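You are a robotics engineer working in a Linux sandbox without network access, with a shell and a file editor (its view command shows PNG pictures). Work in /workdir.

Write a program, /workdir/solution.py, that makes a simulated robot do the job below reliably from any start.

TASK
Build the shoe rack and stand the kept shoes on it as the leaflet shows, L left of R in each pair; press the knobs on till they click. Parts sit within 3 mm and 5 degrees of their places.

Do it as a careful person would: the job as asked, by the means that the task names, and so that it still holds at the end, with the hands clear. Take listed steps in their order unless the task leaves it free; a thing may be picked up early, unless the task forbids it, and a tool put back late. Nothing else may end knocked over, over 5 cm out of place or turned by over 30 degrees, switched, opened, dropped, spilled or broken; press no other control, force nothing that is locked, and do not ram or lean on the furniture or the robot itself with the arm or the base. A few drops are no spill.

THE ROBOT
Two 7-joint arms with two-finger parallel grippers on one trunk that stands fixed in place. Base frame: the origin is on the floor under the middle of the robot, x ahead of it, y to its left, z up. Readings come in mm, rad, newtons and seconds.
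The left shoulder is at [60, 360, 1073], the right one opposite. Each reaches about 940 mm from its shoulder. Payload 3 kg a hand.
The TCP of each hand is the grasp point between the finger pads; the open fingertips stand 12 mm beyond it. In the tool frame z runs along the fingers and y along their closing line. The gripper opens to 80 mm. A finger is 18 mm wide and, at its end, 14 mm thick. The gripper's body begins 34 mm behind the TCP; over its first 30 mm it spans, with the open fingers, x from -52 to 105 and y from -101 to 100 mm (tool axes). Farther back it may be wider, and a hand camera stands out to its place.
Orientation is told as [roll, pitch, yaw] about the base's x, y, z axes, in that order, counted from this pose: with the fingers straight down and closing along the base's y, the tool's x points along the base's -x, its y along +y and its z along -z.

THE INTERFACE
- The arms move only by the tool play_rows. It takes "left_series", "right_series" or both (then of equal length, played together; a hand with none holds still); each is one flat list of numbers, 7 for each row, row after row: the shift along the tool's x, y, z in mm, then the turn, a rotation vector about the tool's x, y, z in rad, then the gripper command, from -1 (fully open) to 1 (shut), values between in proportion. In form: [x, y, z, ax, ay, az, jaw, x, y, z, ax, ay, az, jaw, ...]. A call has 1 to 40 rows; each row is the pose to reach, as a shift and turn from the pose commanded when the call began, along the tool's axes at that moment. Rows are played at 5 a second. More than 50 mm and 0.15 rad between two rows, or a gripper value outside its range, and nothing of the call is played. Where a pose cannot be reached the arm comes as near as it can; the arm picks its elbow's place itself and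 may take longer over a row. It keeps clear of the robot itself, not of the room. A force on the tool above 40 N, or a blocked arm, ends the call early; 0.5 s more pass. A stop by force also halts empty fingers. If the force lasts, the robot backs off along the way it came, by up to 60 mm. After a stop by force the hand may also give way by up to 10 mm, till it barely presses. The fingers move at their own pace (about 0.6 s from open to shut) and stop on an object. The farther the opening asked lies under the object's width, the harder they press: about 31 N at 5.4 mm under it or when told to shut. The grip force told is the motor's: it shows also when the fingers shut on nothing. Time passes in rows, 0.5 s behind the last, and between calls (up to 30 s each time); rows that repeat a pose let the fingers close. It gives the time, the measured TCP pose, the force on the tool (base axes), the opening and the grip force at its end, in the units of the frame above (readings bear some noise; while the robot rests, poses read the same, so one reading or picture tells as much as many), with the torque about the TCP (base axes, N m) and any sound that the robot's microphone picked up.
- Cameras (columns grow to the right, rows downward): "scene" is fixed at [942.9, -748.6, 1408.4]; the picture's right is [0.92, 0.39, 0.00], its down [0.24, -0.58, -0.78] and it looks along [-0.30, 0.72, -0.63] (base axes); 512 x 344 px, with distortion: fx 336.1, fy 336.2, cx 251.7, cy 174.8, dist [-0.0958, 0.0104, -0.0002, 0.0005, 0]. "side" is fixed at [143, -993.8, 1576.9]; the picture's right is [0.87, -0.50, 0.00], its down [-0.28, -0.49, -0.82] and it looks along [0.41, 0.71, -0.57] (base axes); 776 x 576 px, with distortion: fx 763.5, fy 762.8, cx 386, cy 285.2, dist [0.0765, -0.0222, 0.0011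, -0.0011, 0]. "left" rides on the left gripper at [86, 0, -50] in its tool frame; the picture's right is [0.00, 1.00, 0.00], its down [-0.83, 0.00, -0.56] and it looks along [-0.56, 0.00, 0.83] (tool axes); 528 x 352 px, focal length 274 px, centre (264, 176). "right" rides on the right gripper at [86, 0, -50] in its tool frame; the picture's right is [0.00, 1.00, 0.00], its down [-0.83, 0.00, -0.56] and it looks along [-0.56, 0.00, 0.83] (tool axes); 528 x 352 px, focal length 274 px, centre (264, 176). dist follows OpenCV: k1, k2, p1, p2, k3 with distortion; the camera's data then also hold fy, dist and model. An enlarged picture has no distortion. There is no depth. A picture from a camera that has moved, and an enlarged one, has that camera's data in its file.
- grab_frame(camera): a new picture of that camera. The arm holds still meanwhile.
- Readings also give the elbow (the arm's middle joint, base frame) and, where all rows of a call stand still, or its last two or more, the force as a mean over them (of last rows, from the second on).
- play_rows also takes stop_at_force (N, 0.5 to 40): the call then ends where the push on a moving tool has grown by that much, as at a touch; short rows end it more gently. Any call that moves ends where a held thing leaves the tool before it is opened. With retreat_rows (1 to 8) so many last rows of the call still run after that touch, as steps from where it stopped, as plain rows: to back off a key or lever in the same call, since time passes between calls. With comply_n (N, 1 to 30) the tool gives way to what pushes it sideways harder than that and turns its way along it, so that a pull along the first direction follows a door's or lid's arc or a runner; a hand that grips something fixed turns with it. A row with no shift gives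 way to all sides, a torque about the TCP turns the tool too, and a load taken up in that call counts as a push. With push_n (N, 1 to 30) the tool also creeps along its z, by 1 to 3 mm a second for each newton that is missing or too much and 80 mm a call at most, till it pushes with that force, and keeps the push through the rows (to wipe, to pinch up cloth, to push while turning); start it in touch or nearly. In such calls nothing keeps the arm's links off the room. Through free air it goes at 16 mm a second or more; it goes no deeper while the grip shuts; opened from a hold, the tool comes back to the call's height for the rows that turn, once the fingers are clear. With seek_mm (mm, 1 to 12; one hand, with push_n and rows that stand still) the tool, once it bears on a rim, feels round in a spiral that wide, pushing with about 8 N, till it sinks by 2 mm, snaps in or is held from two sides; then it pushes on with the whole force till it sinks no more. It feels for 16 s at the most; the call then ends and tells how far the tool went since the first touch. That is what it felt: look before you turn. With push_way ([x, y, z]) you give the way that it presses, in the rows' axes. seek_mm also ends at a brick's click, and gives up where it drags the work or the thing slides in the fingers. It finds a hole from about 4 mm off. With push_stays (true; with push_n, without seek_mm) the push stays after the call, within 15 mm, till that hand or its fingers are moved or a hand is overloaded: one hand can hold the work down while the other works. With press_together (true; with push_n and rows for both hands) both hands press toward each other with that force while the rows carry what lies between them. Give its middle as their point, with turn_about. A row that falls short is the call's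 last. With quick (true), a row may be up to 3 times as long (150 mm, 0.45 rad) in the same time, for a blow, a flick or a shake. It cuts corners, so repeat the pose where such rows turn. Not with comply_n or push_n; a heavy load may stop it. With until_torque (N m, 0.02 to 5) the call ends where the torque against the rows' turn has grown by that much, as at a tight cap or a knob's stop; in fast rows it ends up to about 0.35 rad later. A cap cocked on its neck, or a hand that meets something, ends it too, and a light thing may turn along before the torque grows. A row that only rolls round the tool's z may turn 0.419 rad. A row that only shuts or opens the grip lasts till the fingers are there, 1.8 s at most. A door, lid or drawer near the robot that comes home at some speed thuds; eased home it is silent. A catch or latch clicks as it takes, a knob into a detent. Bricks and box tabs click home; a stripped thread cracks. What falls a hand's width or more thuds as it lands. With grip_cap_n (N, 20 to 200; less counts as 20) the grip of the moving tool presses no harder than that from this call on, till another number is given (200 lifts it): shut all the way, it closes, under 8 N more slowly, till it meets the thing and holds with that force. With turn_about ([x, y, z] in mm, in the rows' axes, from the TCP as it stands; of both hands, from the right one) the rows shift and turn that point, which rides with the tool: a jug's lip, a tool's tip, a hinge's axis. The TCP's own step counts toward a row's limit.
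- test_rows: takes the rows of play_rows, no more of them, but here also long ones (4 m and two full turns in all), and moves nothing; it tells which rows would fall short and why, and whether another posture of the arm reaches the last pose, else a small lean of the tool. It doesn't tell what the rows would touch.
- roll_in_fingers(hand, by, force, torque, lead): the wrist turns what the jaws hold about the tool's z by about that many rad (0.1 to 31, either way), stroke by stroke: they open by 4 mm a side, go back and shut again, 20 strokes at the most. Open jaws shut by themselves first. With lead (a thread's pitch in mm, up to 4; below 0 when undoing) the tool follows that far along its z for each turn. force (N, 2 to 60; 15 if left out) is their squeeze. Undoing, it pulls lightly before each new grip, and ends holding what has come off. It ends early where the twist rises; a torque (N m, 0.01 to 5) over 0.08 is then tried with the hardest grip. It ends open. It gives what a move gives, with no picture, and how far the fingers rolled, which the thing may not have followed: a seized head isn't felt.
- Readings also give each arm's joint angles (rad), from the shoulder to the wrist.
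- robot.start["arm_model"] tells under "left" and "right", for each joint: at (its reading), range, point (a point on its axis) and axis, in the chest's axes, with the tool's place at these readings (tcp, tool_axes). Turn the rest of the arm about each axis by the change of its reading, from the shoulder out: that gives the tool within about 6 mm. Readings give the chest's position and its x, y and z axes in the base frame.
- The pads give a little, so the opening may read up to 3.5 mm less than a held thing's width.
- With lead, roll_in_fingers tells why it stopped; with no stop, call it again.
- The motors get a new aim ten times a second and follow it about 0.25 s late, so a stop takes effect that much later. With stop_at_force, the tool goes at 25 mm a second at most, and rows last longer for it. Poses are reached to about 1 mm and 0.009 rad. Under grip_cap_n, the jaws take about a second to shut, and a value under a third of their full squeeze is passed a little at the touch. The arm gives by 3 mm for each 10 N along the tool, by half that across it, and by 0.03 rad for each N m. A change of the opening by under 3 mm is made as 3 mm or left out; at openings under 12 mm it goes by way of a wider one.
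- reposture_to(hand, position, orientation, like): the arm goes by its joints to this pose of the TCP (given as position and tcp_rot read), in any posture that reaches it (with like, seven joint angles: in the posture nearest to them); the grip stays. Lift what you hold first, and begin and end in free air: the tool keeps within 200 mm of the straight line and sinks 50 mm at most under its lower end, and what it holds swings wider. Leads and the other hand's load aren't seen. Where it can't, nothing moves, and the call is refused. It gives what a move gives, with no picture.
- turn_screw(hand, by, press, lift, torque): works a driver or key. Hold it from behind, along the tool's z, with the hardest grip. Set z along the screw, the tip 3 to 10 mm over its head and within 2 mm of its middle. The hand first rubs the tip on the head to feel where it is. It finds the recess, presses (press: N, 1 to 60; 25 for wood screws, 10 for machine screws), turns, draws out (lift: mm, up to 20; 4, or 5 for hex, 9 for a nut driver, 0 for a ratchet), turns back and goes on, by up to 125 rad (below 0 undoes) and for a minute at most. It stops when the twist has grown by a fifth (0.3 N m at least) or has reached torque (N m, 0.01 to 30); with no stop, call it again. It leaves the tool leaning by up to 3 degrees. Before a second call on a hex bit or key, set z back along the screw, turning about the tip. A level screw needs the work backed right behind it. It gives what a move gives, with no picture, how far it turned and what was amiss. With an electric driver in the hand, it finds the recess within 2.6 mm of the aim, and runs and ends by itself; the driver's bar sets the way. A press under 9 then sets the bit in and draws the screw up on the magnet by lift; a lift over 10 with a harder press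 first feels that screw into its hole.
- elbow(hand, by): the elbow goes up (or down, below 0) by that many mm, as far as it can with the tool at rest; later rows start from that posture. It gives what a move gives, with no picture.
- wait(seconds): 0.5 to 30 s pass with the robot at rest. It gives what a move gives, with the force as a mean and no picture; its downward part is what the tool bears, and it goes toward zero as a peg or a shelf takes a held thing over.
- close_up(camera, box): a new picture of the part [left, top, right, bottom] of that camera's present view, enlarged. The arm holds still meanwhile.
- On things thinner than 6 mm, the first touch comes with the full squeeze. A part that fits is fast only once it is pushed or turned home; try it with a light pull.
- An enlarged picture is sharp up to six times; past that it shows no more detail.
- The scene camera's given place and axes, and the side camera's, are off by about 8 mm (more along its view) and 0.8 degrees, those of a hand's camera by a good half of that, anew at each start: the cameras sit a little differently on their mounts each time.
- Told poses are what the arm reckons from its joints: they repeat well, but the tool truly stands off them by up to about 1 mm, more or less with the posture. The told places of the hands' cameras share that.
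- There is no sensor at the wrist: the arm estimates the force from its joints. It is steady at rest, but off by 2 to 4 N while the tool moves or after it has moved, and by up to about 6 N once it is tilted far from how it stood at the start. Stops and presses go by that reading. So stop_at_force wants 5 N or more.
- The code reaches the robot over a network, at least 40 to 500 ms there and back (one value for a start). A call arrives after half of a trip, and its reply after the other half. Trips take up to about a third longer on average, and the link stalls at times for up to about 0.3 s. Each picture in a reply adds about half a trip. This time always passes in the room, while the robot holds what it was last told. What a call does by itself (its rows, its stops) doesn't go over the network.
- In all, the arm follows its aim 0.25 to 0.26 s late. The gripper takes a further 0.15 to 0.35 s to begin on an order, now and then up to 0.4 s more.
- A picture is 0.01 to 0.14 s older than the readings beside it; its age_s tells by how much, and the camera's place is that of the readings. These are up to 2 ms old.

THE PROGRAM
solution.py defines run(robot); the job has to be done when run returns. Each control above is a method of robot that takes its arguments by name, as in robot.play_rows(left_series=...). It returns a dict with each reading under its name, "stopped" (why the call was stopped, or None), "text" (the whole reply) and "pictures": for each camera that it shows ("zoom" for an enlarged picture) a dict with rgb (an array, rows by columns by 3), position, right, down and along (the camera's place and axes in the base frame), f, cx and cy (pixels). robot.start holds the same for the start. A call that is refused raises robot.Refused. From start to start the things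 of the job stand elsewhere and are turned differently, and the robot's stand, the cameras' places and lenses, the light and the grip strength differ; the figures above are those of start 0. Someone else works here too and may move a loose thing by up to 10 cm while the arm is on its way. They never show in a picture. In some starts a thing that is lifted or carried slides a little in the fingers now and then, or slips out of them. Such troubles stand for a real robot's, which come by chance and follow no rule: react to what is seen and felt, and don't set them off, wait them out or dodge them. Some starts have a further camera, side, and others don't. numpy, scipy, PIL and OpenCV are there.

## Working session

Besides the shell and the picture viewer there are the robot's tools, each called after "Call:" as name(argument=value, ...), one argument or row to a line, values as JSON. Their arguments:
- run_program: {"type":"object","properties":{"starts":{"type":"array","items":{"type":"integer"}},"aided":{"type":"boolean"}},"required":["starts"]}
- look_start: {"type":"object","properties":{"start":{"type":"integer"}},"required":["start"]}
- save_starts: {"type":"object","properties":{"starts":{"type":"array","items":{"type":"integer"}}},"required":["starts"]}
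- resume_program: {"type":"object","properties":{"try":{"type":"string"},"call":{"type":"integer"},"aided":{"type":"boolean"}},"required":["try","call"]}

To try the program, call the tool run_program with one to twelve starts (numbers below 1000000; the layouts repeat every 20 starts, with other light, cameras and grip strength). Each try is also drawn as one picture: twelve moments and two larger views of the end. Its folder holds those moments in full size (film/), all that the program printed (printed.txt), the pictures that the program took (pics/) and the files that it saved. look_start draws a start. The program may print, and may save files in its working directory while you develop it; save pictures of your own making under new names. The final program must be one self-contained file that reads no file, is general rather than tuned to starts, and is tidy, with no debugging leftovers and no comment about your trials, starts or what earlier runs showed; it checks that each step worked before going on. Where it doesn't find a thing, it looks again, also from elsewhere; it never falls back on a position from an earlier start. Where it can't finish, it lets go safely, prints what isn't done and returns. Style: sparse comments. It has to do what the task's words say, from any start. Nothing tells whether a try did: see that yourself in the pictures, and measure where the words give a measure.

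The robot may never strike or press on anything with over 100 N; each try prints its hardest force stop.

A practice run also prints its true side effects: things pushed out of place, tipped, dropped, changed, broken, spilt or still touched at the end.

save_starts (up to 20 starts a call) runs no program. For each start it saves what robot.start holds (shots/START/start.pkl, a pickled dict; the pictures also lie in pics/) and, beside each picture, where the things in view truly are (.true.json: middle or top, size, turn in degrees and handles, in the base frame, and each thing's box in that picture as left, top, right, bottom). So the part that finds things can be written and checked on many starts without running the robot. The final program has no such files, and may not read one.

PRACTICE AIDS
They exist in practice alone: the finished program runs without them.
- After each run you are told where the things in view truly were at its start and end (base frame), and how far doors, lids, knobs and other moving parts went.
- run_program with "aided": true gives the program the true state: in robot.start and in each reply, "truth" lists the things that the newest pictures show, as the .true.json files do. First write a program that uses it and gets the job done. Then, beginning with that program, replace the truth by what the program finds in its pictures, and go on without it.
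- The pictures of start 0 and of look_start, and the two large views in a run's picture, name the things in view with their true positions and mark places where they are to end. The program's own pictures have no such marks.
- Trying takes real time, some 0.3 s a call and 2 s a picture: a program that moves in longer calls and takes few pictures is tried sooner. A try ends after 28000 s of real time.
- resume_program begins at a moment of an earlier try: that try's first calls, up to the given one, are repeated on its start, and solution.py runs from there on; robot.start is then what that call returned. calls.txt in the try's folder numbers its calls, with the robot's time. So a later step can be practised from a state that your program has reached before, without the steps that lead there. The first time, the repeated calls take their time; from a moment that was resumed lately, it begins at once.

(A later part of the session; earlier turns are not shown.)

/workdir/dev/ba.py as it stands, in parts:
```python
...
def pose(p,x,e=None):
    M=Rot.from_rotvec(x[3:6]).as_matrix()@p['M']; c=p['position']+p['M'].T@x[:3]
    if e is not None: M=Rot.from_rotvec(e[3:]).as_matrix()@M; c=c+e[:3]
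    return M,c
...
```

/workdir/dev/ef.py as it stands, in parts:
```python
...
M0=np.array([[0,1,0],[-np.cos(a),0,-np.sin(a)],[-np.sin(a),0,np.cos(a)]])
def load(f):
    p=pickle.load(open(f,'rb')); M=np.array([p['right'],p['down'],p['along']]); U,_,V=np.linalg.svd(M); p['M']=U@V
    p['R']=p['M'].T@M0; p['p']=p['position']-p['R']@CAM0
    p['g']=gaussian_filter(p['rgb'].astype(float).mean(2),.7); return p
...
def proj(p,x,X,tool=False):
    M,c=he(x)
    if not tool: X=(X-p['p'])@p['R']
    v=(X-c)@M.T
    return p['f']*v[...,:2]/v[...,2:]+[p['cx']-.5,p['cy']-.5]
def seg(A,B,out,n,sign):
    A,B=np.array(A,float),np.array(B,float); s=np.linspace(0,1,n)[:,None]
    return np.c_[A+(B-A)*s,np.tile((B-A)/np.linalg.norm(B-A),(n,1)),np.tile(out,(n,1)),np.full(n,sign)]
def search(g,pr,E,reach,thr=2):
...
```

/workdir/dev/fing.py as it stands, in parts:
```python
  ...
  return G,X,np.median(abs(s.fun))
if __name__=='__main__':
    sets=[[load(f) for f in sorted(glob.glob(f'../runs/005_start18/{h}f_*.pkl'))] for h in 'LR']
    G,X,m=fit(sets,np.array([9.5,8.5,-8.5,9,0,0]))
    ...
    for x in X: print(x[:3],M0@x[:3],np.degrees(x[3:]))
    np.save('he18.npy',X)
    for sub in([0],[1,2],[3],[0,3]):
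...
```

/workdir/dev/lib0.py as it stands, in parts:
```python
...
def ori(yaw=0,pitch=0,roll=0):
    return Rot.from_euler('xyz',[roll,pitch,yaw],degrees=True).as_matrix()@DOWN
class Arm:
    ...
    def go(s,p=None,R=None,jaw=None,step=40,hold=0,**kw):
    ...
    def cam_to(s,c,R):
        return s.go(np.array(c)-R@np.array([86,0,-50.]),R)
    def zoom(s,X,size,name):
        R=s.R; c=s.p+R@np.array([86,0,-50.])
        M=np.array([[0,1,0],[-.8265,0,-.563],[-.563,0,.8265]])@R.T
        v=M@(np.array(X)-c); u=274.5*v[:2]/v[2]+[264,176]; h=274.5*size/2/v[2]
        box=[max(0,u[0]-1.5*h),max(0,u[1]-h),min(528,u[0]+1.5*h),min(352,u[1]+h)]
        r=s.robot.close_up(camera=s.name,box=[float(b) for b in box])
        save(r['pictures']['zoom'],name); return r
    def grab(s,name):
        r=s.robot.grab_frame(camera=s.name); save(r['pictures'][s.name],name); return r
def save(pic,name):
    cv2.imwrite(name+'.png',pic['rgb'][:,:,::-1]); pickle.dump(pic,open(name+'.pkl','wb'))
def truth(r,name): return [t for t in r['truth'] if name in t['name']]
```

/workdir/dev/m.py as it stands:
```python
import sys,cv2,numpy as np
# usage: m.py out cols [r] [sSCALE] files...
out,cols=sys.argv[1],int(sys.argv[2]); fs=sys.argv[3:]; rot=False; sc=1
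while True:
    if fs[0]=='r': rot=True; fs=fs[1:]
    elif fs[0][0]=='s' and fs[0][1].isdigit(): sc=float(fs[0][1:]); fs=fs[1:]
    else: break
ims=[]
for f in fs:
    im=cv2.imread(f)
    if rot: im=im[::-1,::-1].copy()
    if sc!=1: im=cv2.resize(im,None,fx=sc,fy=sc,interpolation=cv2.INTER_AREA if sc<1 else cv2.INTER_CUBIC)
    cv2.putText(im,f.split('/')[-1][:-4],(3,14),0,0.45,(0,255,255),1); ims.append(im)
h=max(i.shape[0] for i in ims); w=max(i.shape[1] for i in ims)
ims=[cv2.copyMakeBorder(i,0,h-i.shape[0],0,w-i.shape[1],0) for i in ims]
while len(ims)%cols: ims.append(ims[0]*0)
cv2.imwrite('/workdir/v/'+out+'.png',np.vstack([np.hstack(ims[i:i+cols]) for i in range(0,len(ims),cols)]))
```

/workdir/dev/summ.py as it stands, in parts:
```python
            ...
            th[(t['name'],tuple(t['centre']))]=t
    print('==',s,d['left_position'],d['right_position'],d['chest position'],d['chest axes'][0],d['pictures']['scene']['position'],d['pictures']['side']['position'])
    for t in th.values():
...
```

```bash
cd /workdir/dev
cat > geo.py <<'E'
from ef import *
def fmodel(w):
    a,b,zt,h,tip,h2,ha,zb=[ 9.421,8.027,-4.354,8.173,11.,-9.492,8.74,-5.079]; E=[]
    for s in(1,-1):
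        y=w/2
        E+=[seg([ha,s*(y+a),-4.2],[ha,s*(y+a),9.5],[0,s,0],30,1),seg([7.3,s*(y+b),zb],[-7.3,s*(y+b),zb],[0,s,0],25,1),
            seg([h,s*(y+2),tip],[h,s*(y+a-1),tip],[0,0,1],10,1),seg([h2,s*(y+2),zt],[h2,s*(y+b-1),zt],[-1,0,0],10,1),seg([h,s*(y+2),zt],[h,s*(y+b-1),zt],[0,0,1],10,0)]
    return np.vstack(E)
def fcal(S,x):
    for reach in(25,15,8,4,3):
        O=[search(p['g'],lambda Y:proj(p,x,Y,True),fmodel(p['w']),max(3,reach*p['f']/860)) for p in S]
        f=lambda x:np.concatenate([(((proj(p,x,fmodel(p['w'])[:,:3],True)-q)*n).sum(1))[ok] for p,(q,n,ok) in zip(S,O)]+[x[3:]*reach*30])
        s=least_squares(f,x,loss='cauchy',f_scale=reach/8,x_scale='jac'); x=s.x
    print(x[:3],np.degrees(x[3:]),np.median(abs(s.fun))); return x
if __name__=='__main__':
    d='../runs/005_start18/'
    xl=fcal([load(d+f'Lf_{n}.pkl') for n in('open_a','open_b','half')],np.r_[M0.T@[.2,-2.9,2.4],0,0,-.01])
    xr=fcal([load(d+f'Rf_{n}.pkl') for n in('open_a','open_b','half')],np.r_[M0.T@[-3.5,6,-2],0,0,0])
    np.save('he18.npy',[xl,xr])
    ims=[]
    for n in('L02post','L07post'):
        p=load(d+n+'.pkl'); P=np.array([565,328,0.]); v=P-p['position']; v[2]=0; v/=np.linalg.norm(v); t=np.cross(v,[0,0,1])
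        for c,tt in((P,t),(P+[0,-9,0],np.array([1,0,0]))):
            s,z=np.meshgrid(np.arange(-25,25,.2),np.arange(910,750,-.2))
            u=proj(p,xl,c+s[...,None]*tt+z[...,None]*[0,0,1]).astype(np.float32); im=cv2.remap(p['rgb'][:,:,::-1],u,None,2)
            for zz in range(760,905,10): cv2.line(im,(0,(910-zz)*5),(250,(910-zz)*5),(255,0,0)); cv2.putText(im,str(zz),(0,(910-zz)*5),0,.4,(255,0,0))
            for ss in range(-10,11,5): cv2.line(im,(125+ss*5,0),(125+ss*5,800),(0,0,255))
            ims.append(im)
    col=[]
    for n,c,zz in(('L10shelf',[575+147*.9976+68*.07,485+147*.07-68],762),('L03sock',[556-68-147*.0175,103+147-68*.0175],774)):
        p=load(d+n+'.pkl'); a,b=np.meshgrid(np.arange(-20,20,.1),np.arange(-20,20,.1))
        u=proj(p,xl,np.stack([c[0]-b,c[1]-a,0*a+zz],-1)).astype(np.float32); im=cv2.remap(p['rgb'][:,:,::-1],u,None,2)
        im[::50,::5]=255; im[::5,::50]=255; col.append(im)
    cv2.imwrite('../v/a.png',np.hstack(ims+[np.vstack(col)]))
E
python3 geo.py
```

```text
[ 1.753 -0.389  3.96 ] [ 0.044 -0.046 -0.325] 0.20989507411056108
[-3.26  -3.544 -5.135] [-0.002 -0.338 -0.211] 0.30309005382313015
```

View /workdir/v/a.png

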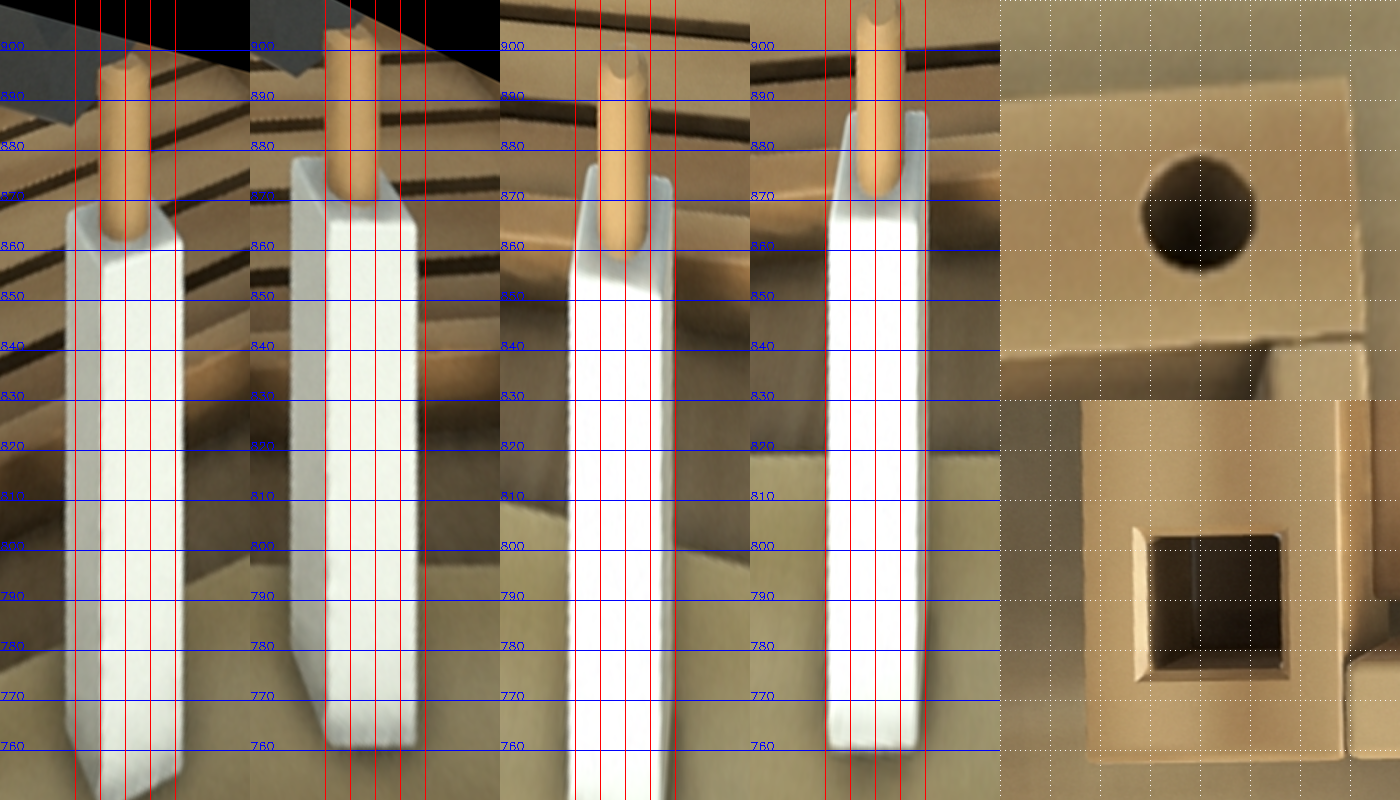

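```bash
cd /workdir
cat > dev/e1.py <<'E'
def show(A,r,tag):
    A.st['r']=r; n=A.name
    ex={k:v for k,v in r.items() if not k.startswith(('left','right','chest')) and k not in('text','truth','pictures','time_s') and v}
    print(tag,A.p,np.degrees(r[n+'_tcp_rot']).round(1),'F',r[n+'_wrist_force'],'T',r[n+'_torque'],'w',r[n+'_gripper_width'],r[n+'_finger_force'],ex)
def fine(A,p,R,n=3):
    e=[]
    for i in range(n):
        A.go(p,R); e.append(((A.p-p).round(1).tolist(),float(np.degrees(Rot.from_matrix(A.R.T@R).magnitude()).round(2))))
    print('fine',e)
def J(w): return 1-w/40
def run(robot):
    st={'r':robot.start}; L=Arm(robot,'left',st); Rr=Arm(robot,'right',st)
    B=truth(robot.start,'base')[0]; b=np.array(B['centre']); S=truth(robot.start,'shelf')[0]
    P=truth(robot.start,'rack post'); K=truth(robot.start,'knob')
    X=b+Rot.from_euler('z',B['yaw']+90,degrees=True).apply([-68,-147,17])
    Rr.cam_to(X+[0,-330,180],ori(90,-35))
    p=np.array(P[0]['centre']); R=ori(P[0]['yaw']+90)
    L.go([p[0],p[1],1000],R,jaw=J(40)); fine(L,[p[0],p[1],920],R,4)
    show(L,L.go([p[0],p[1],869],R,step=10),'down'); fine(L,[p[0],p[1],869],R,2)
    show(L,L.go(jaw=1),'shut'); L.grab('p0')
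    show(L,L.go(L.p+[0,0,30],step=6),'up');L.grab('p1'); L.go(L.p+[0,-100,80])
    R=ori(B['yaw']+90); L.go(X+[0,0,190],R); fine(L,X+[0,0,107+16+4],R,3); L.grab('p2'); L.zoom(X+[0,0,10],60,'p2z'); Rr.grab('p2r'); Rr.zoom(X+[0,0,10],70,'p2rz');Rr.zoom(L.p+[-20,0,50],190,'hand1')
    show(L,L.go(L.p+[0,0,-23],step=3,stop_at_force=8),'insert')
    if L.p[2]>885:
        show(L,L.go(hold=4,push_n=10,seek_mm=4),'seek')
    Rr.zoom(X+[0,0,10],70,'p3rz')
    show(L,L.go(jaw=J(40)),'open'); L.go(L.p+[0,0,80])
    k=np.array(K[3]['centre']); L.go([k[0],k[1],960],ori(0)); L.go([k[0]-40,k[1],850],ori(0,0)); fine(L,[k[0],k[1],790],ori(0),1); fine(L,[k[0],k[1],764],ori(0),2)
    show(L,L.go(jaw=1),'shut knob'); L.grab('k0'); L.go(L.p+[-20,0,200]); L.go(X+[0,0,200]); fine(L,X+[0,0,137.5+20+4],ori(0),3); L.grab('k1'); Rr.zoom(X+[0,0,140],70,'k1rz')
    show(L,L.go(L.p+[0,0,-22],step=2,stop_at_force=8),'knob8'); Rr.zoom(X+[0,0,140],70,'k2rz')
    show(L,L.go(hold=10,push_n=25),'knob25'); Rr.zoom(X+[0,0,140],70,'k3rz')
    show(L,L.go(jaw=J(40)),'open'); L.go(L.p+[0,0,80])
    L.go(R=ori(-90)); Rr.zoom(L.p+[0,0,50],230,'hand2')
    Rr.go([450,-300,1050],ori(60,-20))
    Rs=Rot.from_euler('z',S['yaw']+90,degrees=True); g=np.array(S['centre'])+Rs.apply([0,79,11]); R=ori(S['yaw']+90)
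    L.go([g[0],g[1],1000],R,jaw=J(26)); fine(L,g+[0,0,30],R,2); L.grab('s0')
    show(L,L.go(g+[0,0,-8],step=3,stop_at_force=6),'shelf touch')
    L.go(L.p+[0,0,2.5]); show(L,L.go(jaw=1,hold=3),'shelf shut'); L.grab('s1')
    r=L.go(L.p+[0,0,40],step=5,hold=4); show(L,r,'lift'); r=L.grab('s2'); print(truth(r,'shelf'))
    show(L,L.go(L.p+[0,0,160],step=20,hold=4),'lift'); r=L.grab('s3'); print(truth(r,'shelf'))
    show(L,robot.wait(seconds=20),'wait'); r=L.grab('s4'); print(truth(r,'shelf'))
E
cat dev/lib0.py dev/e1.py > solution.py
```

```text
(no output)
```

Call:
run_program(
  starts=[18],
  aided=true,
)

```text
start 18: the program ran to its end; ended at 95 s after 64 calls; force stops 0; side effects: tier high is still touched; picture: runs/007_start18/film.png
truly, at the start (base frame, mm): shoe rack base middle [556.0, 103.0, 757.0], turned -89.0 degrees; slatted rack shelf middle [575.0, 485.0, 751.0], turned -86.0 degrees; rack post middle [415.0, 328.0, 823.0], turned -90.0 degrees; rack post middle [490.0, 328.0, 823.0], turned -90.0 degrees; rack post middle [565.0, 328.0, 823.0], turned -90.0 degrees; rack post middle [640.0, 328.0, 823.0], turned -90.0 degrees; toddler boot middle [577.0, -294.0, 784.0], turned -87.0 degrees; toddler boot middle [417.0, -125.0, 784.0], turned -94.0 degrees; toddler strap shoe middle [416.0, -209.0, 767.0], turned -88.0 degrees; toddler strap shoe middle [579.0, -127.0, 767.0], turned -93.0 degrees; toddler trainer middle [415.0, -292.0, 774.0], turned -95.0 degrees; toddler trainer middle [578.0, -210.0, 774.0], turned -89.0 degrees; rack knob middle [408.0, 194.0, 756.0], turned 86.0 degrees; rack knob middle [405.0, 140.0, 756.0], turned 86.0 degrees; rack knob middle [401.0, 86.0, 756.0], turned 86.0 degrees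; rack knob middle [398.0, 33.0, 756.0], turned 86.0 degrees
truly, at the end (base frame, mm): shoe rack base middle [556.0, 103.0, 757.0], turned -89.0 degrees; slatted rack shelf middle [574.0, 486.0, 951.0], turned -86.0 degrees; rack post middle [490.0, -45.0, 835.0], turned -90.0 degrees; rack post middle [490.0, 328.0, 823.0], turned -90.0 degrees; rack post middle [565.0, 328.0, 823.0], turned -90.0 degrees; rack post middle [640.0, 328.0, 823.0], turned -90.0 degrees; toddler boot middle [577.0, -294.0, 784.0], turned -87.0 degrees; toddler boot middle [417.0, -125.0, 784.0], turned -94.0 degrees; toddler strap shoe middle [416.0, -209.0, 767.0], turned -88.0 degrees; toddler strap shoe middle [579.0, -127.0, 767.0], turned -93.0 degrees; toddler trainer middle [415.0, -292.0, 774.0], turned -95.0 degrees; toddler trainer middle [578.0, -210.0, 774.0], turned -89.0 degrees; rack knob middle [408.0, 194.0, 756.0], turned 86.0 degrees; rack knob middle [405.0, 140.0, 756.0], turned 86.0 degrees; rack knob middle [401.0, 86.0, 756.0], turned 86.0 degrees; rack knob middle [490.0, -45.0, 914.0], turned 85.0 degrees
3 764.3] [ 0.  -0.2  0.1] F [0.7, 2.8, 0.4] T [-0.25, -0.01, 0.35] w 23.2 40.7 {}
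fine [([0.3, -0.1, -0.1], 0.11), ([0.1, 0.1, -0.4], 0.28), ([-1.0, 0.4, 0.5], 0.34)]
STOP stopped in row 11 (left hand): the force on the tool changed by as much as was asked; the commanded pose now lies on the row's line, as far along as the tool got
knob8 [490.3 -45.6 922.7] [-0.2 -0.4  0. ] F [0.3, 1.0, -2.0] T [0.01, 0.13, 0.29] w 23.2 41.3 {'stopped': "stopped in row 11 (left hand): the force on the tool changed by as much as was asked; the commanded pose now lies on the row's line, as far along as the tool got", 'stopped in row 11 (left hand)': "the force on the tool changed by as much as was asked; the commanded pose now lies on the row's line, as far along as the tool got"}
knob25 [491.7 -47.3 920.1] [-0.8 -1.1  0. ] F [0.1, 2.8, 24.6] T [-0.21, 0.19, 0.31] w 23.2 40.7 {'heard': 'snap'}
open [491.5 -47.3 920.2] [-0.7 -1.   0. ] F [-0.5, 2.9, -1.1] T [-0.14, 0.02, 0.21] w 39.9 0.0 {}
fine [([0.8, 0.5, -0.7], 0.45), ([-0.8, -0.2, 0.3], 0.16)]
STOP stopped in row 13 (left hand): the force on the tool changed by as much as was asked; the commanded pose now lies on the row's line, as far along as the tool got
shelf touch [570.  563.8 761.3] [-0.1 -0.1  3.9] F [0.4, 2.9, 0.0] T [-0.27, 0.12, 0.32] w 25.8 0.0 {'stopped': "stopped in row 13 (left hand): the force on the tool changed by as much as was asked; the commanded pose now lies on the row's line, as far along as the tool got", 'stopped in row 13 (left hand)': "the force on the tool changed by as much as was asked; the commanded pose now lies on the row's line, as far along as the tool got"}
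shelf shut [569.9 563.7 763.2] [-0.1 -0.1  4. ] F [1.5, 1.8, -0.9] T [0.02, 0.0, 0.16] w 9.9 41.2 {}
lift [569.9 564.3 803. ] [-0.2  0.1  3.9] F [-0.5, 1.0, -5.2] T [0.24, -0.18, 0.01] w 9.9 40.6 {}
[{'name': 'slatted rack shelf', 'centre': [574.0, 486.0, 791.0], 'size': [168.0, 320.0, 22.0], 'yaw': -86.0, 'tilt': 0, 'foot_top_z': [779.0, 802.0]}]
lift [569.6 564.4 963.4] [-0.2  0.1  3.9] F [0.6, 0.8, -4.3] T [0.23, 0.02, 0.13] w 9.9 40.3 {}
[{'name': 'slatted rack shelf', 'centre': [574.0, 486.0, 951.0], 'size': [168.0, 320.0, 22.0], 'yaw': -86.0, 'tilt': 0, 'foot_top_z': [939.0, 963.0]}]
wait [569.5 564.4 963.4] [-0.2  0.1  3.9] F [0.7, 0.5, -4.2] T [0.28, 0.03, 0.18] w 9.9 41.4 {}
[{'name': 'slatted rack shelf', 'centre': [574.0, 486.0, 951.0], 'size': [168.0, 320.0, 22.0], 'yaw': -86.0, 'tilt': 1, 'foot_top_z': [938.0, 963.0]}]
```

```bash
cd /workdir/runs/007_start18; head -12 printed.txt | cut -c1-330; python3 ../../dev/m.py a 4 r s0.75 p?.png p2z.png p2r.png p2rz.png p3rz.png hand?.png k?.png k?rz.png s?.png
```

```text
fine [([0.3, -0.5, 0.5], 0.0), ([-0.5, 1.1, -0.2], 0.0), ([0.7, -0.1, -0.4], 0.0), ([-0.5, 0.0, 0.6], 0.0)]
down [415.  327.8 868.7] [0. 0. 0.] F [-0.7, 2.3, 0.7] T [-0.21, -0.01, 0.35] w 39.9 0.0 {}
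fine [([0.0, -0.2, -0.2], 0.0), ([0.0, -0.2, -0.1], 0.0)]
shut [415.1 328.2 868.9] [0. 0. 0.] F [-2.3, 2.6, 0.1] T [-0.23, -0.17, 0.32] w 17.1 40.8 {}
up [414.5 328.2 899. ] [0. 0. 0.] F [-0.4, 0.7, -1.5] T [-0.01, -0.03, 0.14] w 17.1 40.5 {}
fine [([-0.5, 0.4, 0.2], 0.58), ([0.7, 0.2, 0.2], 0.27), ([0.3, -0.7, 0.1], 0.43)]
STOP stopped in row 8 (left hand): the force on the tool changed by as much as was asked; the commanded pose now lies on the row's line, as far along as the tool got
insert [490.4 -45.8 881. ] [ 0.1 -0.3  0.9] F [0.7, 2.7, 1.4] T [-0.22, 0.22, 0.32] w 17.1 41.0 {'stopped': "stopped in row 8 (left hand): the force on the tool changed by as much as was asked; the commanded pose now lies on the row's line, as far along as the tool got", 'stopped in row 8 (left hand)': "the force on the tool cha
open [490.4 -45.8 881. ] [ 0.1 -0.3  0.9] F [0.8, 2.6, 1.5] T [-0.21, 0.16, 0.31] w 39.9 0.1 {}
fine [([0.7, 0.3, -0.2], 0.42)]
fine [([0.4, -0.7, 0.7], 0.23), ([0.4, 0.3, 0.3], 0.23)]
shut knob [398.4  33.3 764.3] [ 0.  -0.2  0.1] F [0.7, 2.8, 0.4] T [-0.25, -0.01, 0.35] w 23.2 40.7 {}
```

View /workdir/v/a.png

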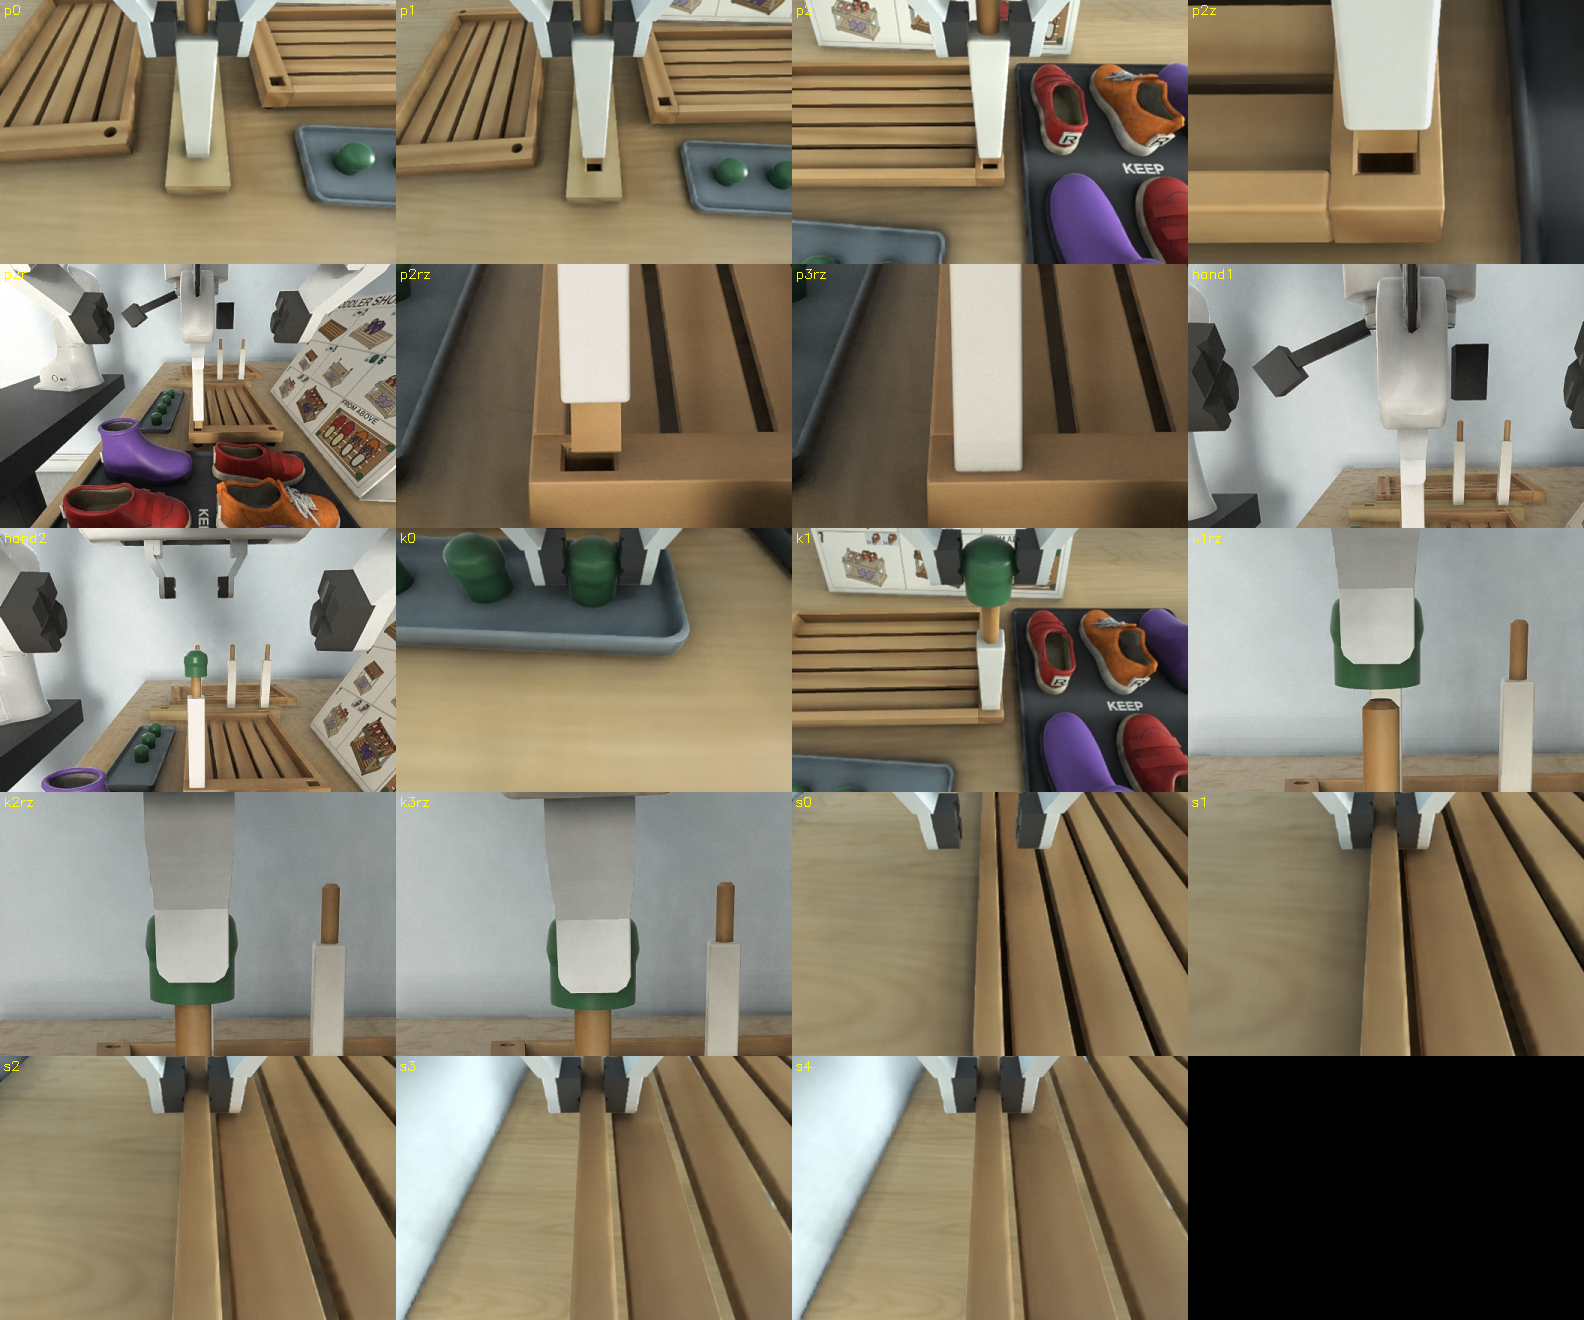

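```bash
cd /workdir
cat > dev/tri.py <<'E'
import pickle,json,numpy as np,cv2
def room(s):
    th={}
    for c in ['scene','side','left','right']:
        for t in json.load(open(f'shots/{s}/pics/000_{c}.true.json'))['things']:
            if 'boot' in t['name']: th[tuple(t['centre'])]=1
    a,b=sorted(th); a=np.array(a);b=np.array(b); ang=np.arctan2(*(b-a)[1::-1])-np.arctan2(-167,162)
    c,s_=np.cos(ang),np.sin(ang); return np.array([[c,-s_,0],[s_,c,0],[0,0,1]]),(a+b)/2*[1,1,0]
def ray(s,u):
    p=pickle.load(open(f'shots/{s}/start.pkl','rb'))['pictures']['scene']
    n=cv2.undistortPoints(np.float32([[u]]),np.array([[p['f'],0,p['cx']],[0,p['fy'],p['cy']],[0,0,1]]),np.array(p['dist'])).ravel()
    d=n[0]*p['right']+n[1]*p['down']+p['along']; R,o=room(s); return R.T@(p['position']-o),R.T@d/np.linalg.norm(d)
def tri(obs):
    A=0;b=0;rs=[ray(*o) for o in obs]
    for o,d in rs: P=np.eye(3)-np.outer(d,d); A=A+P;b=b+P@o
    X=np.linalg.solve(A,b); print(X.round(),[round(np.linalg.norm(np.cross(X-o,d))) for o,d in rs])
tri([(1,(301,251)),(3,(378,178)),(19,(345,158))])
tri([(2,(264,24)),(9,(181,12)),(12,(326,62)),(13,(309,42))])
for s,us in[(4,[(400,75),(195,66)]),(10,[(395,92),(220,87)]),(0,[(468,119),(281,87)])]:
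  for u in us:
    o,d=ray(s,u); print('table corner',(o+d*(740-o[2])/d[2]).round())
for s in range(20):
    R,o=room(s); T=json.load(open(f'shots/{s}/pics/000_scene.true.json'))['things']
    print(s,o.round()[:2],[(R.T@(np.array(t['centre'])-o)).round()[:2].tolist() for t in T if 'base' in t['name'] or 'shelf' in t['name']],end='; ')
E
python3 dev/tri.py
```

```text
[ 215. -177. 1464.] [5, 10, 4]
[ 210. -158. 1465.] [16, 7, 11, 4]
table corner [583. 968. 740.]
table corner [-325.  926.  740.]
table corner [617. 974. 740.]
table corner [-188.  943.  740.]
table corner [ 585. 1027.  740.]
table corner [-232.  974.  740.]
0 [ 712. -312.] [[70.0, 323.0], [17.0, 741.0]]; 1 [ 604. -262.] [[52.0, 314.0], [25.0, 756.0]]; 2 [ 714. -318.] [[17.0, 331.0], [-17.0, 695.0]]; 3 [ 613. -372.] [[28.0, 326.0], [53.0, 741.0]]; 4 [ 664. -260.] [[33.0, 329.0], [43.0, 740.0]]; 5 [ 586. -263.] [[104.0, 310.0], [103.0, 733.0]]; 6 [ 508. -213.] [[68.0, 315.0], [-9.0, 706.0]]; 7 [ 608. -270.] [[64.0, 318.0], [46.0, 762.0]]; 8 [ 658. -220.] [[54.0, 324.0], [19.0, 742.0]]; 9 [ 660. -267.] [[34.0, 326.0], [-76.0, 767.0]]; 10 [ 658. -270.] [[47.0, 318.0], [-10.0, 768.0]]; 11 [ 546. -373.] [[76.0, 316.0], [28.0, 713.0]]; 12 [ 610. -214.] [[66.0, 316.0], [-36.0, 756.0]]; 13 [ 645. -221.] [[63.0, 329.0], [65.0, 733.0]]; 14 [ 552. -320.] [[64.0, 327.0], [30.0, 766.0]]; 15 [ 644. -268.] [[41.0, 338.0], [34.0, 715.0]]; 16 [ 495. -170.] [[69.0, 317.0], [9.0, 716.0]]; 17 [ 484. -318.] [[73.0, 317.0], [30.0, 762.0]]; 18 [ 497. -210.] [[55.0, 313.0], [70.0, 695.0]]; 19 [ 701. -364.] [[43.0, 320.0], [55.0, 744.0]]; 
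```

```bash
cd /workdir
mkdir -p src; cat > src/1core.py <<'E'
"""Builds the toddler shoe rack and stands the shoes on it, in the leaflet's order.

Lengths are in mm and poses are 4 x 4 matrices in the base frame.
"""
import itertools

import cv2
import numpy as np
from numpy.linalg import inv, norm
from scipy.ndimage import map_coordinates
from scipy.optimize import least_squares
from scipy.spatial.transform import Rotation

TABLE = 740.0
OPEN = 80.0


# ---------------------------------------------------------------- geometry

def rigid(at=(0, 0, 0), turn=(0, 0, 0)):
    pose = np.eye(4)
    pose[:3, :3] = cv2.Rodrigues(np.array(turn, float))[0]
    pose[:3, 3] = at
    return pose


def shift(x=0.0, y=0.0, z=0.0):
    return rigid((x, y, z))


def turn(roll=0.0, pitch=0.0, yaw=0.0):
    pose = np.eye(4)
    pose[:3, :3] = Rotation.from_euler("xyz", [roll, pitch, yaw], degrees=True).as_matrix()
    return pose


def put(pose, points):
    return np.asarray(points, float) @ pose[:3, :3].T + pose[:3, 3]


def at(pose):
    return pose[:3, 3].copy()


def moved_to(pose, place):
    return rigid(np.asarray(place) - at(pose)) @ pose


def at_height(pose, z):
    return shift(z=z - pose[2, 3]) @ pose


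def rotvec(pose):
    return Rotation.from_matrix(pose[:3, :3]).as_rotvec()


def heading(pose):
    return np.degrees(np.arctan2(pose[1, 0] - pose[0, 1], pose[0, 0] + pose[1, 1]))


def lean(pose):
    return np.degrees(np.arccos(np.clip(pose[2, 2], -1, 1)))


def level(pose):
    return moved_to(turn(yaw=heading(pose)), at(pose))


def wrap(degrees, middle=0.0):
    return (degrees - middle + 180) % 360 - 180 + middle


def apart(a, b):
    """Distance and angle (degrees) between two poses."""
    return norm(at(a) - at(b)), np.degrees(norm(rotvec(inv(a) @ b)))


def corners(xs, ys, zs):
    return np.array(list(itertools.product(xs, ys, zs)), float)


def ring(radius, z, count=24):
    a = np.linspace(0, 2 * np.pi, count, endpoint=False)
    return np.c_[radius * np.cos(a), radius * np.sin(a), np.full(count, float(z))]


DOWN = turn(pitch=180)
MOUNT = shift(86, 0, -50) @ turn(pitch=-34.26) @ turn(yaw=90)


def hand(place, yaw=0.0, pitch=0.0, roll=0.0):
    return rigid(place) @ turn(roll, pitch, yaw) @ DOWN


# ---------------------------------------------------------------- pictures

class View:
    """A picture of a hand camera, with the pose of its tool."""

    def __init__(self, picture, mount, width):
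        told = np.eye(4)
        axes = np.transpose([picture["right"], picture["down"], picture["along"]])
        told[:3, :3] = Rotation.from_matrix(axes).as_matrix()
        told[:3, 3] = picture["position"]
        self.tool = told @ inv(MOUNT)
        self.camera = self.tool @ mount
        self.inverse = inv(self.camera)
        self.width = width
        self.f = picture["f"]
        self.centre = np.array([picture["cx"], picture["cy"]]) - 0.5
        self.rgb = cv2.GaussianBlur(np.asarray(picture["rgb"], np.float32), (0, 0), 0.7)
        self.grey = self.rgb.mean(2)
        self.size = np.array(self.grey.shape[::-1])

    def pixels(self, points):
        seen = put(self.inverse, points)
        return self.f * seen[..., :2] / np.maximum(seen[..., 2:], 1.0) + self.centre

    def on_plane(self, pixels, z):
        flat = (np.asarray(pixels, float) - self.centre) / self.f
        rays = flat @ self.camera[:3, :2].T + self.camera[:3, 2]
        return at(self.camera) + rays * (z - self.camera[2, 3]) / np.minimum(rays[..., 2:], -0.02)

    def inside(self, pixels, margin=3):
        return ((pixels > margin) & (pixels < self.size - 1 - margin)).all(-1)

    def cover(self, solids):
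        """Mask of what convex solids, each given by its corners, cover."""
        mask = np.zeros(self.grey.shape, np.uint8)
        for points in solids:
            outline = np.int32(np.clip(self.pixels(points), -9000, 9000).round())
            cv2.fillConvexPoly(mask, cv2.convexHull(outline), 1)
        return mask

    def fingers(self):
        solids = []
        for side in (1, -1):
            y = side * (self.width / 2 + np.array([-1.0, 15.5, 7.0, 17.0, 18.0, 29.0]))
            solids.append(corners((-10, 10), y[:2], (-6, 12.5)))
            solids.append(np.r_[corners((-10, 10), y[2:4], [-4]), corners((-12, 12), y[4:], [-19])])
            solids.append(corners((-12, 12), y[4:], (-19, -36)))
        return self.cover(put(self.tool, solid) for solid in solids)


def sample(image, pixels):
    return map_coordinates(image, np.moveaxis(pixels[..., ::-1], -1, 0), order=1, mode="nearest")


def edge(start, end, brighter, count, signed=1):
    """Points on a straight edge: place, direction, the way to its brighter side, and if that is sure."""
    places = np.linspace(start, end, count)
    along = (places[-1] - places[0]) / norm(places[-1] - places[0])
    return np.c_[places, np.tile([*along, *brighter, signed], (count, 1))]


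def find_edges(view, image, pose, edges, reach, contrast=2.0):
    """The strongest step across each model edge: model points, their pixels and the normals."""
    here = view.pixels(put(pose, edges[:, :3]))
    along = view.pixels(put(pose, edges[:, :3] + 0.1 * edges[:, 3:6])) - here
    along /= norm(along, axis=1, keepdims=True) + 1e-9
    normal = along[:, ::-1] * [1, -1]
    brighter = view.pixels(put(pose, edges[:, :3] + 0.1 * edges[:, 6:9])) - here
    normal *= np.sign((brighter * normal).sum(1, keepdims=True))
    offsets = np.arange(-reach - 1.5, reach + 1.51, 0.5)
    line = here[:, None] + offsets[:, None] * normal[:, None]
    profile = sum(sample(image, line + k * along[:, None]) for k in (-1, 0, 1)) / 3
    step = (profile[:, 4:] + profile[:, 3:-1] - profile[:, 1:-3] - profile[:, :-4]) / 3
    step = np.where(edges[:, 9:] > 0, step, abs(step))
    best = step.argmax(1)
    k = best.clip(1, step.shape[1] - 2)
    a, b, c = (step[np.arange(len(k)), k + d] for d in (-1, 0, 1))
    offset = offsets[k + 2] + 0.25 * (a - c) / np.minimum(a - 2 * b + c, -1e-6)
    found = here + offset[:, None] * normal
    good = (best == k) & (b > contrast) & view.inside(found)
    return edges[good, :3], found[good], normal[good]


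def edge_misfit(view, pose, match):
    points, found, normal = match
    return ((view.pixels(put(pose, points)) - found) * normal).sum(1)


def adjust(pose, misfit, scale, prior, spread):
    """The pose that makes a misfit small, outliers apart, and keeps near a prior (mm, degrees)."""
    spread = np.r_[spread[:3], np.radians(spread[3:])]
    change = inv(prior) @ pose

    def trial(x):
        return prior @ rigid(x[:3] * spread[:3], x[3:] * spread[3:])

    def cost(x):
        r = misfit(trial(x)) / scale
        return np.r_[np.sign(r) * np.sqrt(np.log1p(r * r)), x]

    start = np.r_[at(change), rotvec(change)] / spread
    return trial(start + least_squares(lambda x: cost(start + x), np.zeros(6), max_nfev=15).x)


def pad_edges(width):
    """The outlines of the black finger pads, in the tool frame."""
    edges = []
    for side in (1, -1):
        inner, front, top = side * (width / 2 + np.array([2.0, 9.42, 8.03]))
        edges += [edge((8.74, front, -4.2), (8.74, front, 9.5), (0, side, 0), 30),
                  edge((7.3, top, -5.08), (-7.3, top, -5.08), (0, side, 0), 25),
                  edge((8.17, inner, 11.0), (8.17, top, 11.0), (0, 0, 1), 10),
                  edge((-9.49, inner, -4.35), (-9.49, top - side, -4.35), (-1, 0, 0), 10),
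                  edge((8.17, inner, -4.35), (8.17, top - side, -4.35), (0, 0, 1), 10, signed=0)]
    return np.vstack(edges)


def rough_mount(view):
    """Where the camera sits, to a millimetre or two, from the dark pads on the white fingers."""
    half = view.width / 2
    dark = np.r_[corners([8.7], half + np.array([3, 8.2]), (-3, 1, 5, 9.5)),
                 corners((-7, -2, 4), half + np.array([3, 6.8]), [-4.8])]
    light = np.r_[corners([8.7], half + np.array([10.6, 12.6]), (-3, 1, 5, 9)),
                  corners((-7, -2, 4), [half + 9.5], [-5.5])]
    steps = np.arange(-18, 18.1, 1.0)
    offsets = corners(steps, steps, steps)

    def shade(points):
        both = np.r_[points, points * [1, -1, 1]]
        return np.log(8 + sample(view.grey, view.pixels(put(view.tool, both - offsets[:, None]))))

    pads = shade(dark)
    score = shade(light).mean(1) - pads.mean(1) - 0.5 * pads.std(1)
    return rigid(offsets[score.argmax()]) @ inv(view.tool) @ view.camera


def fit_mount(views, mount):
    def tool(view, trial):
        return view.camera @ inv(trial)

    prior = moved_to(MOUNT, at(mount))
    for reach in (16, 8, 4, 3):
        matches = [find_edges(v, v.grey, tool(v, mount), pad_edges(v.width), reach) for v in views]

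        def misfit(trial):
            return np.concatenate([edge_misfit(v, tool(v, trial), m) for v, m in zip(views, matches)])

        mount = adjust(mount, misfit, reach / 8, prior, (3, 3, 3, 0.3, 0.3, 0.3))
    return mount, (abs(misfit(mount)) < 0.7).sum() / (2 * len(pad_edges(0)))


# ---------------------------------------------------------------- arms

class Trouble(Exception):
    """A step did not go as it should."""


class Arm:
    def __init__(self, robot, name):
        self.robot, self.name = robot, name
        self.side = 1 if name == "left" else -1
        self.reply = robot.start
        self.shoulder = np.add(robot.start["chest position"], robot.start["arm_model"][name]["point"][0])
        self.mount = MOUNT
        self.opening = OPEN
        self.aim = self.pose
        self.aim_readings = 1

    def read(self, what):
        return np.array(self.reply[f"{self.name}_{what}"], float)

    @property
    def pose(self):
        return rigid(self.read("position")) @ turn(*np.degrees(self.read("tcp_rot"))) @ DOWN

    @property
    def width(self):
        return float(self.read("gripper_width"))

    def bearing(self, place):
        return np.degrees(np.arctan2(place[1] - self.shoulder[1], place[0] - self.shoulder[0]))

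    def twist(self, pose):
        """How far the last joint stands from the middle of its range, in degrees."""
        return wrap(heading(pose @ DOWN) - self.bearing(at(pose)) + 45 * self.side)

    def stretch(self, pose):
        """Distance from the shoulder to the wrist."""
        x, y, z = put(inv(pose), self.shoulder)
        return np.hypot(np.hypot(x, y) - 88, z + 207)

    def between(self, a, b, pace):
        """Poses from a to b, eased at both ends, turning the way that the wrist can."""
        yaws = [self.twist(p) + self.bearing(at(p)) - 45 * self.side for p in (a, b)]
        tilts = [rotvec(turn(yaw=-y) @ p @ DOWN) for y, p in zip(yaws, (a, b))]
        angle = np.radians(abs(yaws[1] - yaws[0])) + norm(tilts[1] - tilts[0])
        count = int(max(norm(at(b) - at(a)) / pace, angle / 0.11)) + 1
        steps = np.r_[0.3, 0.7, np.ones(count - 1), 0.6, 0.2] if count > 1 and pace > 8 else np.ones(count)
        return [rigid(at(a) + s * (at(b) - at(a))) @ turn(yaw=yaws[0] + s * (yaws[1] - yaws[0]))
                @ rigid(turn=tilts[0] + s * (tilts[1] - tilts[0])) @ DOWN
                for s in np.cumsum(steps) / steps.sum()]

    def series(self, poses):
        steps = [inv(self.aim) @ pose for pose in poses]
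        rows = [[*at(step), *rotvec(step), 1 - 2 * self.opening / OPEN] for step in steps]
        return {f"{self.name}_series": np.round(rows, 5).ravel().tolist()}

    def play(self, poses, **options):
        """Moves through the poses; returns why it was stopped, if it was."""
        while poses:
            count = 1
            while count < min(40, len(poses)) and apart(self.aim, poses[count])[1] < 125:
                count += 1
            self.reply = self.robot.play_rows(**self.series(poses[:count]), **options)
            self.follow(poses[count - 1], self.reply["stopped"] or "push_n" in options or "comply_n" in options)
            if self.reply["stopped"]:
                return self.reply["stopped"]
            poses = poses[count:]
        return None

    def follow(self, aim, anew):
        """Keeps track of the commanded pose, about which the reached poses scatter."""
        distance, angle = apart(aim, self.pose)
        self.aim_readings = 1 if anew or distance > 3 or angle > 1.5 else min(self.aim_readings + 1, 8)
        error = inv(aim) @ self.pose
        self.aim = aim @ rigid(at(error) / self.aim_readings, rotvec(error) / self.aim_readings)

    def route(self, goals, pace):
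        poses = [self.aim]
        for goal in goals:
            if apart(poses[-1], goal)[1] < 0.12:
                goal = moved_to(poses[-1], at(goal))
            poses += self.between(poses[-1], goal, pace)
        return poses[1:]

    def go(self, *goals, pace=45.0, opening=None):
        if opening is not None:
            self.opening = opening
        stopped = self.play(self.route(goals, pace))
        distance, angle = apart(self.pose, goals[-1])
        if stopped or distance > 6 or angle > 3:
            raise Trouble(stopped or f"the {self.name} arm fell short")

    def feel(self, goal, force=6.0, pace=3.0):
        """Moves slowly to a goal; tells whether it touched something on the way."""
        return bool(self.play(self.route([goal], pace), stop_at_force=force))

    def jaws(self, opening):
        self.opening = float(np.clip(opening, 0, OPEN))
        self.play([self.aim] * 5)

    def can_reach(self, *goals):
        poses = self.route(goals, 400.0)
        poses = poses[::-1][::len(poses) // 40 + 1][::-1]
        return "would fall short" not in self.robot.test_rows(**self.series(poses))["text"]

    def look(self, points=None, margin=0.12):
        """A picture, enlarged round the points if any are given."""
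        if points is None:
            picture = self.robot.grab_frame(camera=self.name)["pictures"][self.name]
            return View(picture, self.mount, self.width)
        whole = self.robot.start["pictures"][self.name]
        size = np.array(whole["rgb"].shape[1::-1], float)
        seen = put(inv(self.pose @ self.mount), points)
        pixels = whole["f"] * seen[:, :2] / np.maximum(seen[:, 2:], 1.0) + [whole["cx"], whole["cy"]]
        low, high = pixels.min(0).clip(0, size), pixels.max(0).clip(0, size)
        half = size / 2 * np.clip(((high - low) / size).max() * (1 + 2 * margin), 1 / 6, 1)
        middle = np.clip((low + high) / 2, half, size - half)
        box = np.r_[middle - half, middle + half].round().tolist()
        return View(self.robot.close_up(camera=self.name, box=box)["pictures"]["zoom"], self.mount, self.width)

    def calibrate(self):
        """Finds how the camera sits on the hand, from the fingers that it sees."""
        self.mount = rough_mount(self.look())
        pad = corners((-11, 11), (38, 56), (-8, 14))
        views = [self.look(put(self.pose, pad * [1, side, 1]), 0.05) for side in (1, -1)]
        self.jaws(14)
        views.append(self.look(put(self.pose, corners((-11, 11), (-22, 22), (-8, 14))), 0.05))
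        self.jaws(OPEN)
        self.mount, share = fit_mount(views, self.mount)
        return share > 0.5
E
cat > dev/dbg0.py <<'E'


# DEBUG
import pickle as _pk, sys as _sys
_N=[0]; _TR=[None]
_vi=View.__init__
def _vinit(self,picture,mount,width):
    _vi(self,picture,mount,width); _N[0]+=1; self.n=_N[0]
    f=_sys._getframe(2); tag=f.f_code.co_name
    if tag.startswith('<'): tag=f.f_back.f_code.co_name
    tag=globals().get('_TAG') or tag
    d={k:v for k,v in picture.items() if k!='rgb'}; d.update(mount=mount,width=width,truth=_TR[0])
    _pk.dump(d,open(f'v{_N[0]:03d}_{tag}.pk','wb')); cv2.imwrite(f'v{_N[0]:03d}_{tag}.png',np.asarray(picture['rgb'])[:,:,::-1])
View.__init__=_vinit
class _Spy:
    def __init__(s,r): s._r=r; s.start=r.start; s.Refused=r.Refused; s.n=0; _TR[0]=r.start.get('truth')
    def __getattr__(s,k):
        def call(**kw):
            r=getattr(s._r,k)(**kw); s.n+=1
            if r.get('truth'): _TR[0]=r['truth']
            return r
        return call
E
cat > dev/e1.py <<'E'
def run(robot):
    global _TAG
    robot=_Spy(robot); T=robot.start['truth']; _pk.dump(T,open('truth.pkk','wb'))
    L,R=Arm(robot,'left'),Arm(robot,'right')
    L.go(hand([520,230,1100],0,10)); R.go(hand([520,-230,1100],0,10))
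    for A in(L,R): print(A.calibrate(),at(A.mount)-at(MOUNT),np.degrees(rotvec(inv(MOUNT)@A.mount)))
    L.go(hand([400,400,1080]))
    sh=[t for t in T if 'toddler' in t['name']]; m=np.mean([t['centre'] for t in sh],0)
    for k,(yaw,el,dist) in enumerate([(0,90,300),(0,50,330),(-45,45,330),(-85,30,380),(-85,55,330),(45,45,330),(90,35,380),(135,55,330),(180,60,300)]):
        H=hand([0,0,0],yaw,el-55.74-12); d=turn(0,el,yaw)[:3,0]
        H=rigid(m-dist*d-at(H@MOUNT))@H
        try: R.go(H)
        except Trouble as e: print(k,e)
        for i,t in enumerate(sh):
            _TAG=f'shoe{k}_{i}'
            R.look(put(rigid(t['centre'])@turn(yaw=t['yaw']),corners((-.5,.5),(-.5,.5),(-.5,.5))*t['size']),0.02)
    R.go(hand([600,-360,950]))
    for z in(780,950):
      for x in range(830,880,5):
        H=hand([x,-360,z]); print(round(R.stretch(H)),R.can_reach(H),end='; ')
    print(robot.test_rows(**R.series([hand([700,-360,950])]))['text'])
E
cat src/1core.py dev/dbg0.py dev/e1.py > solution.py
```

```text
(no output)
```

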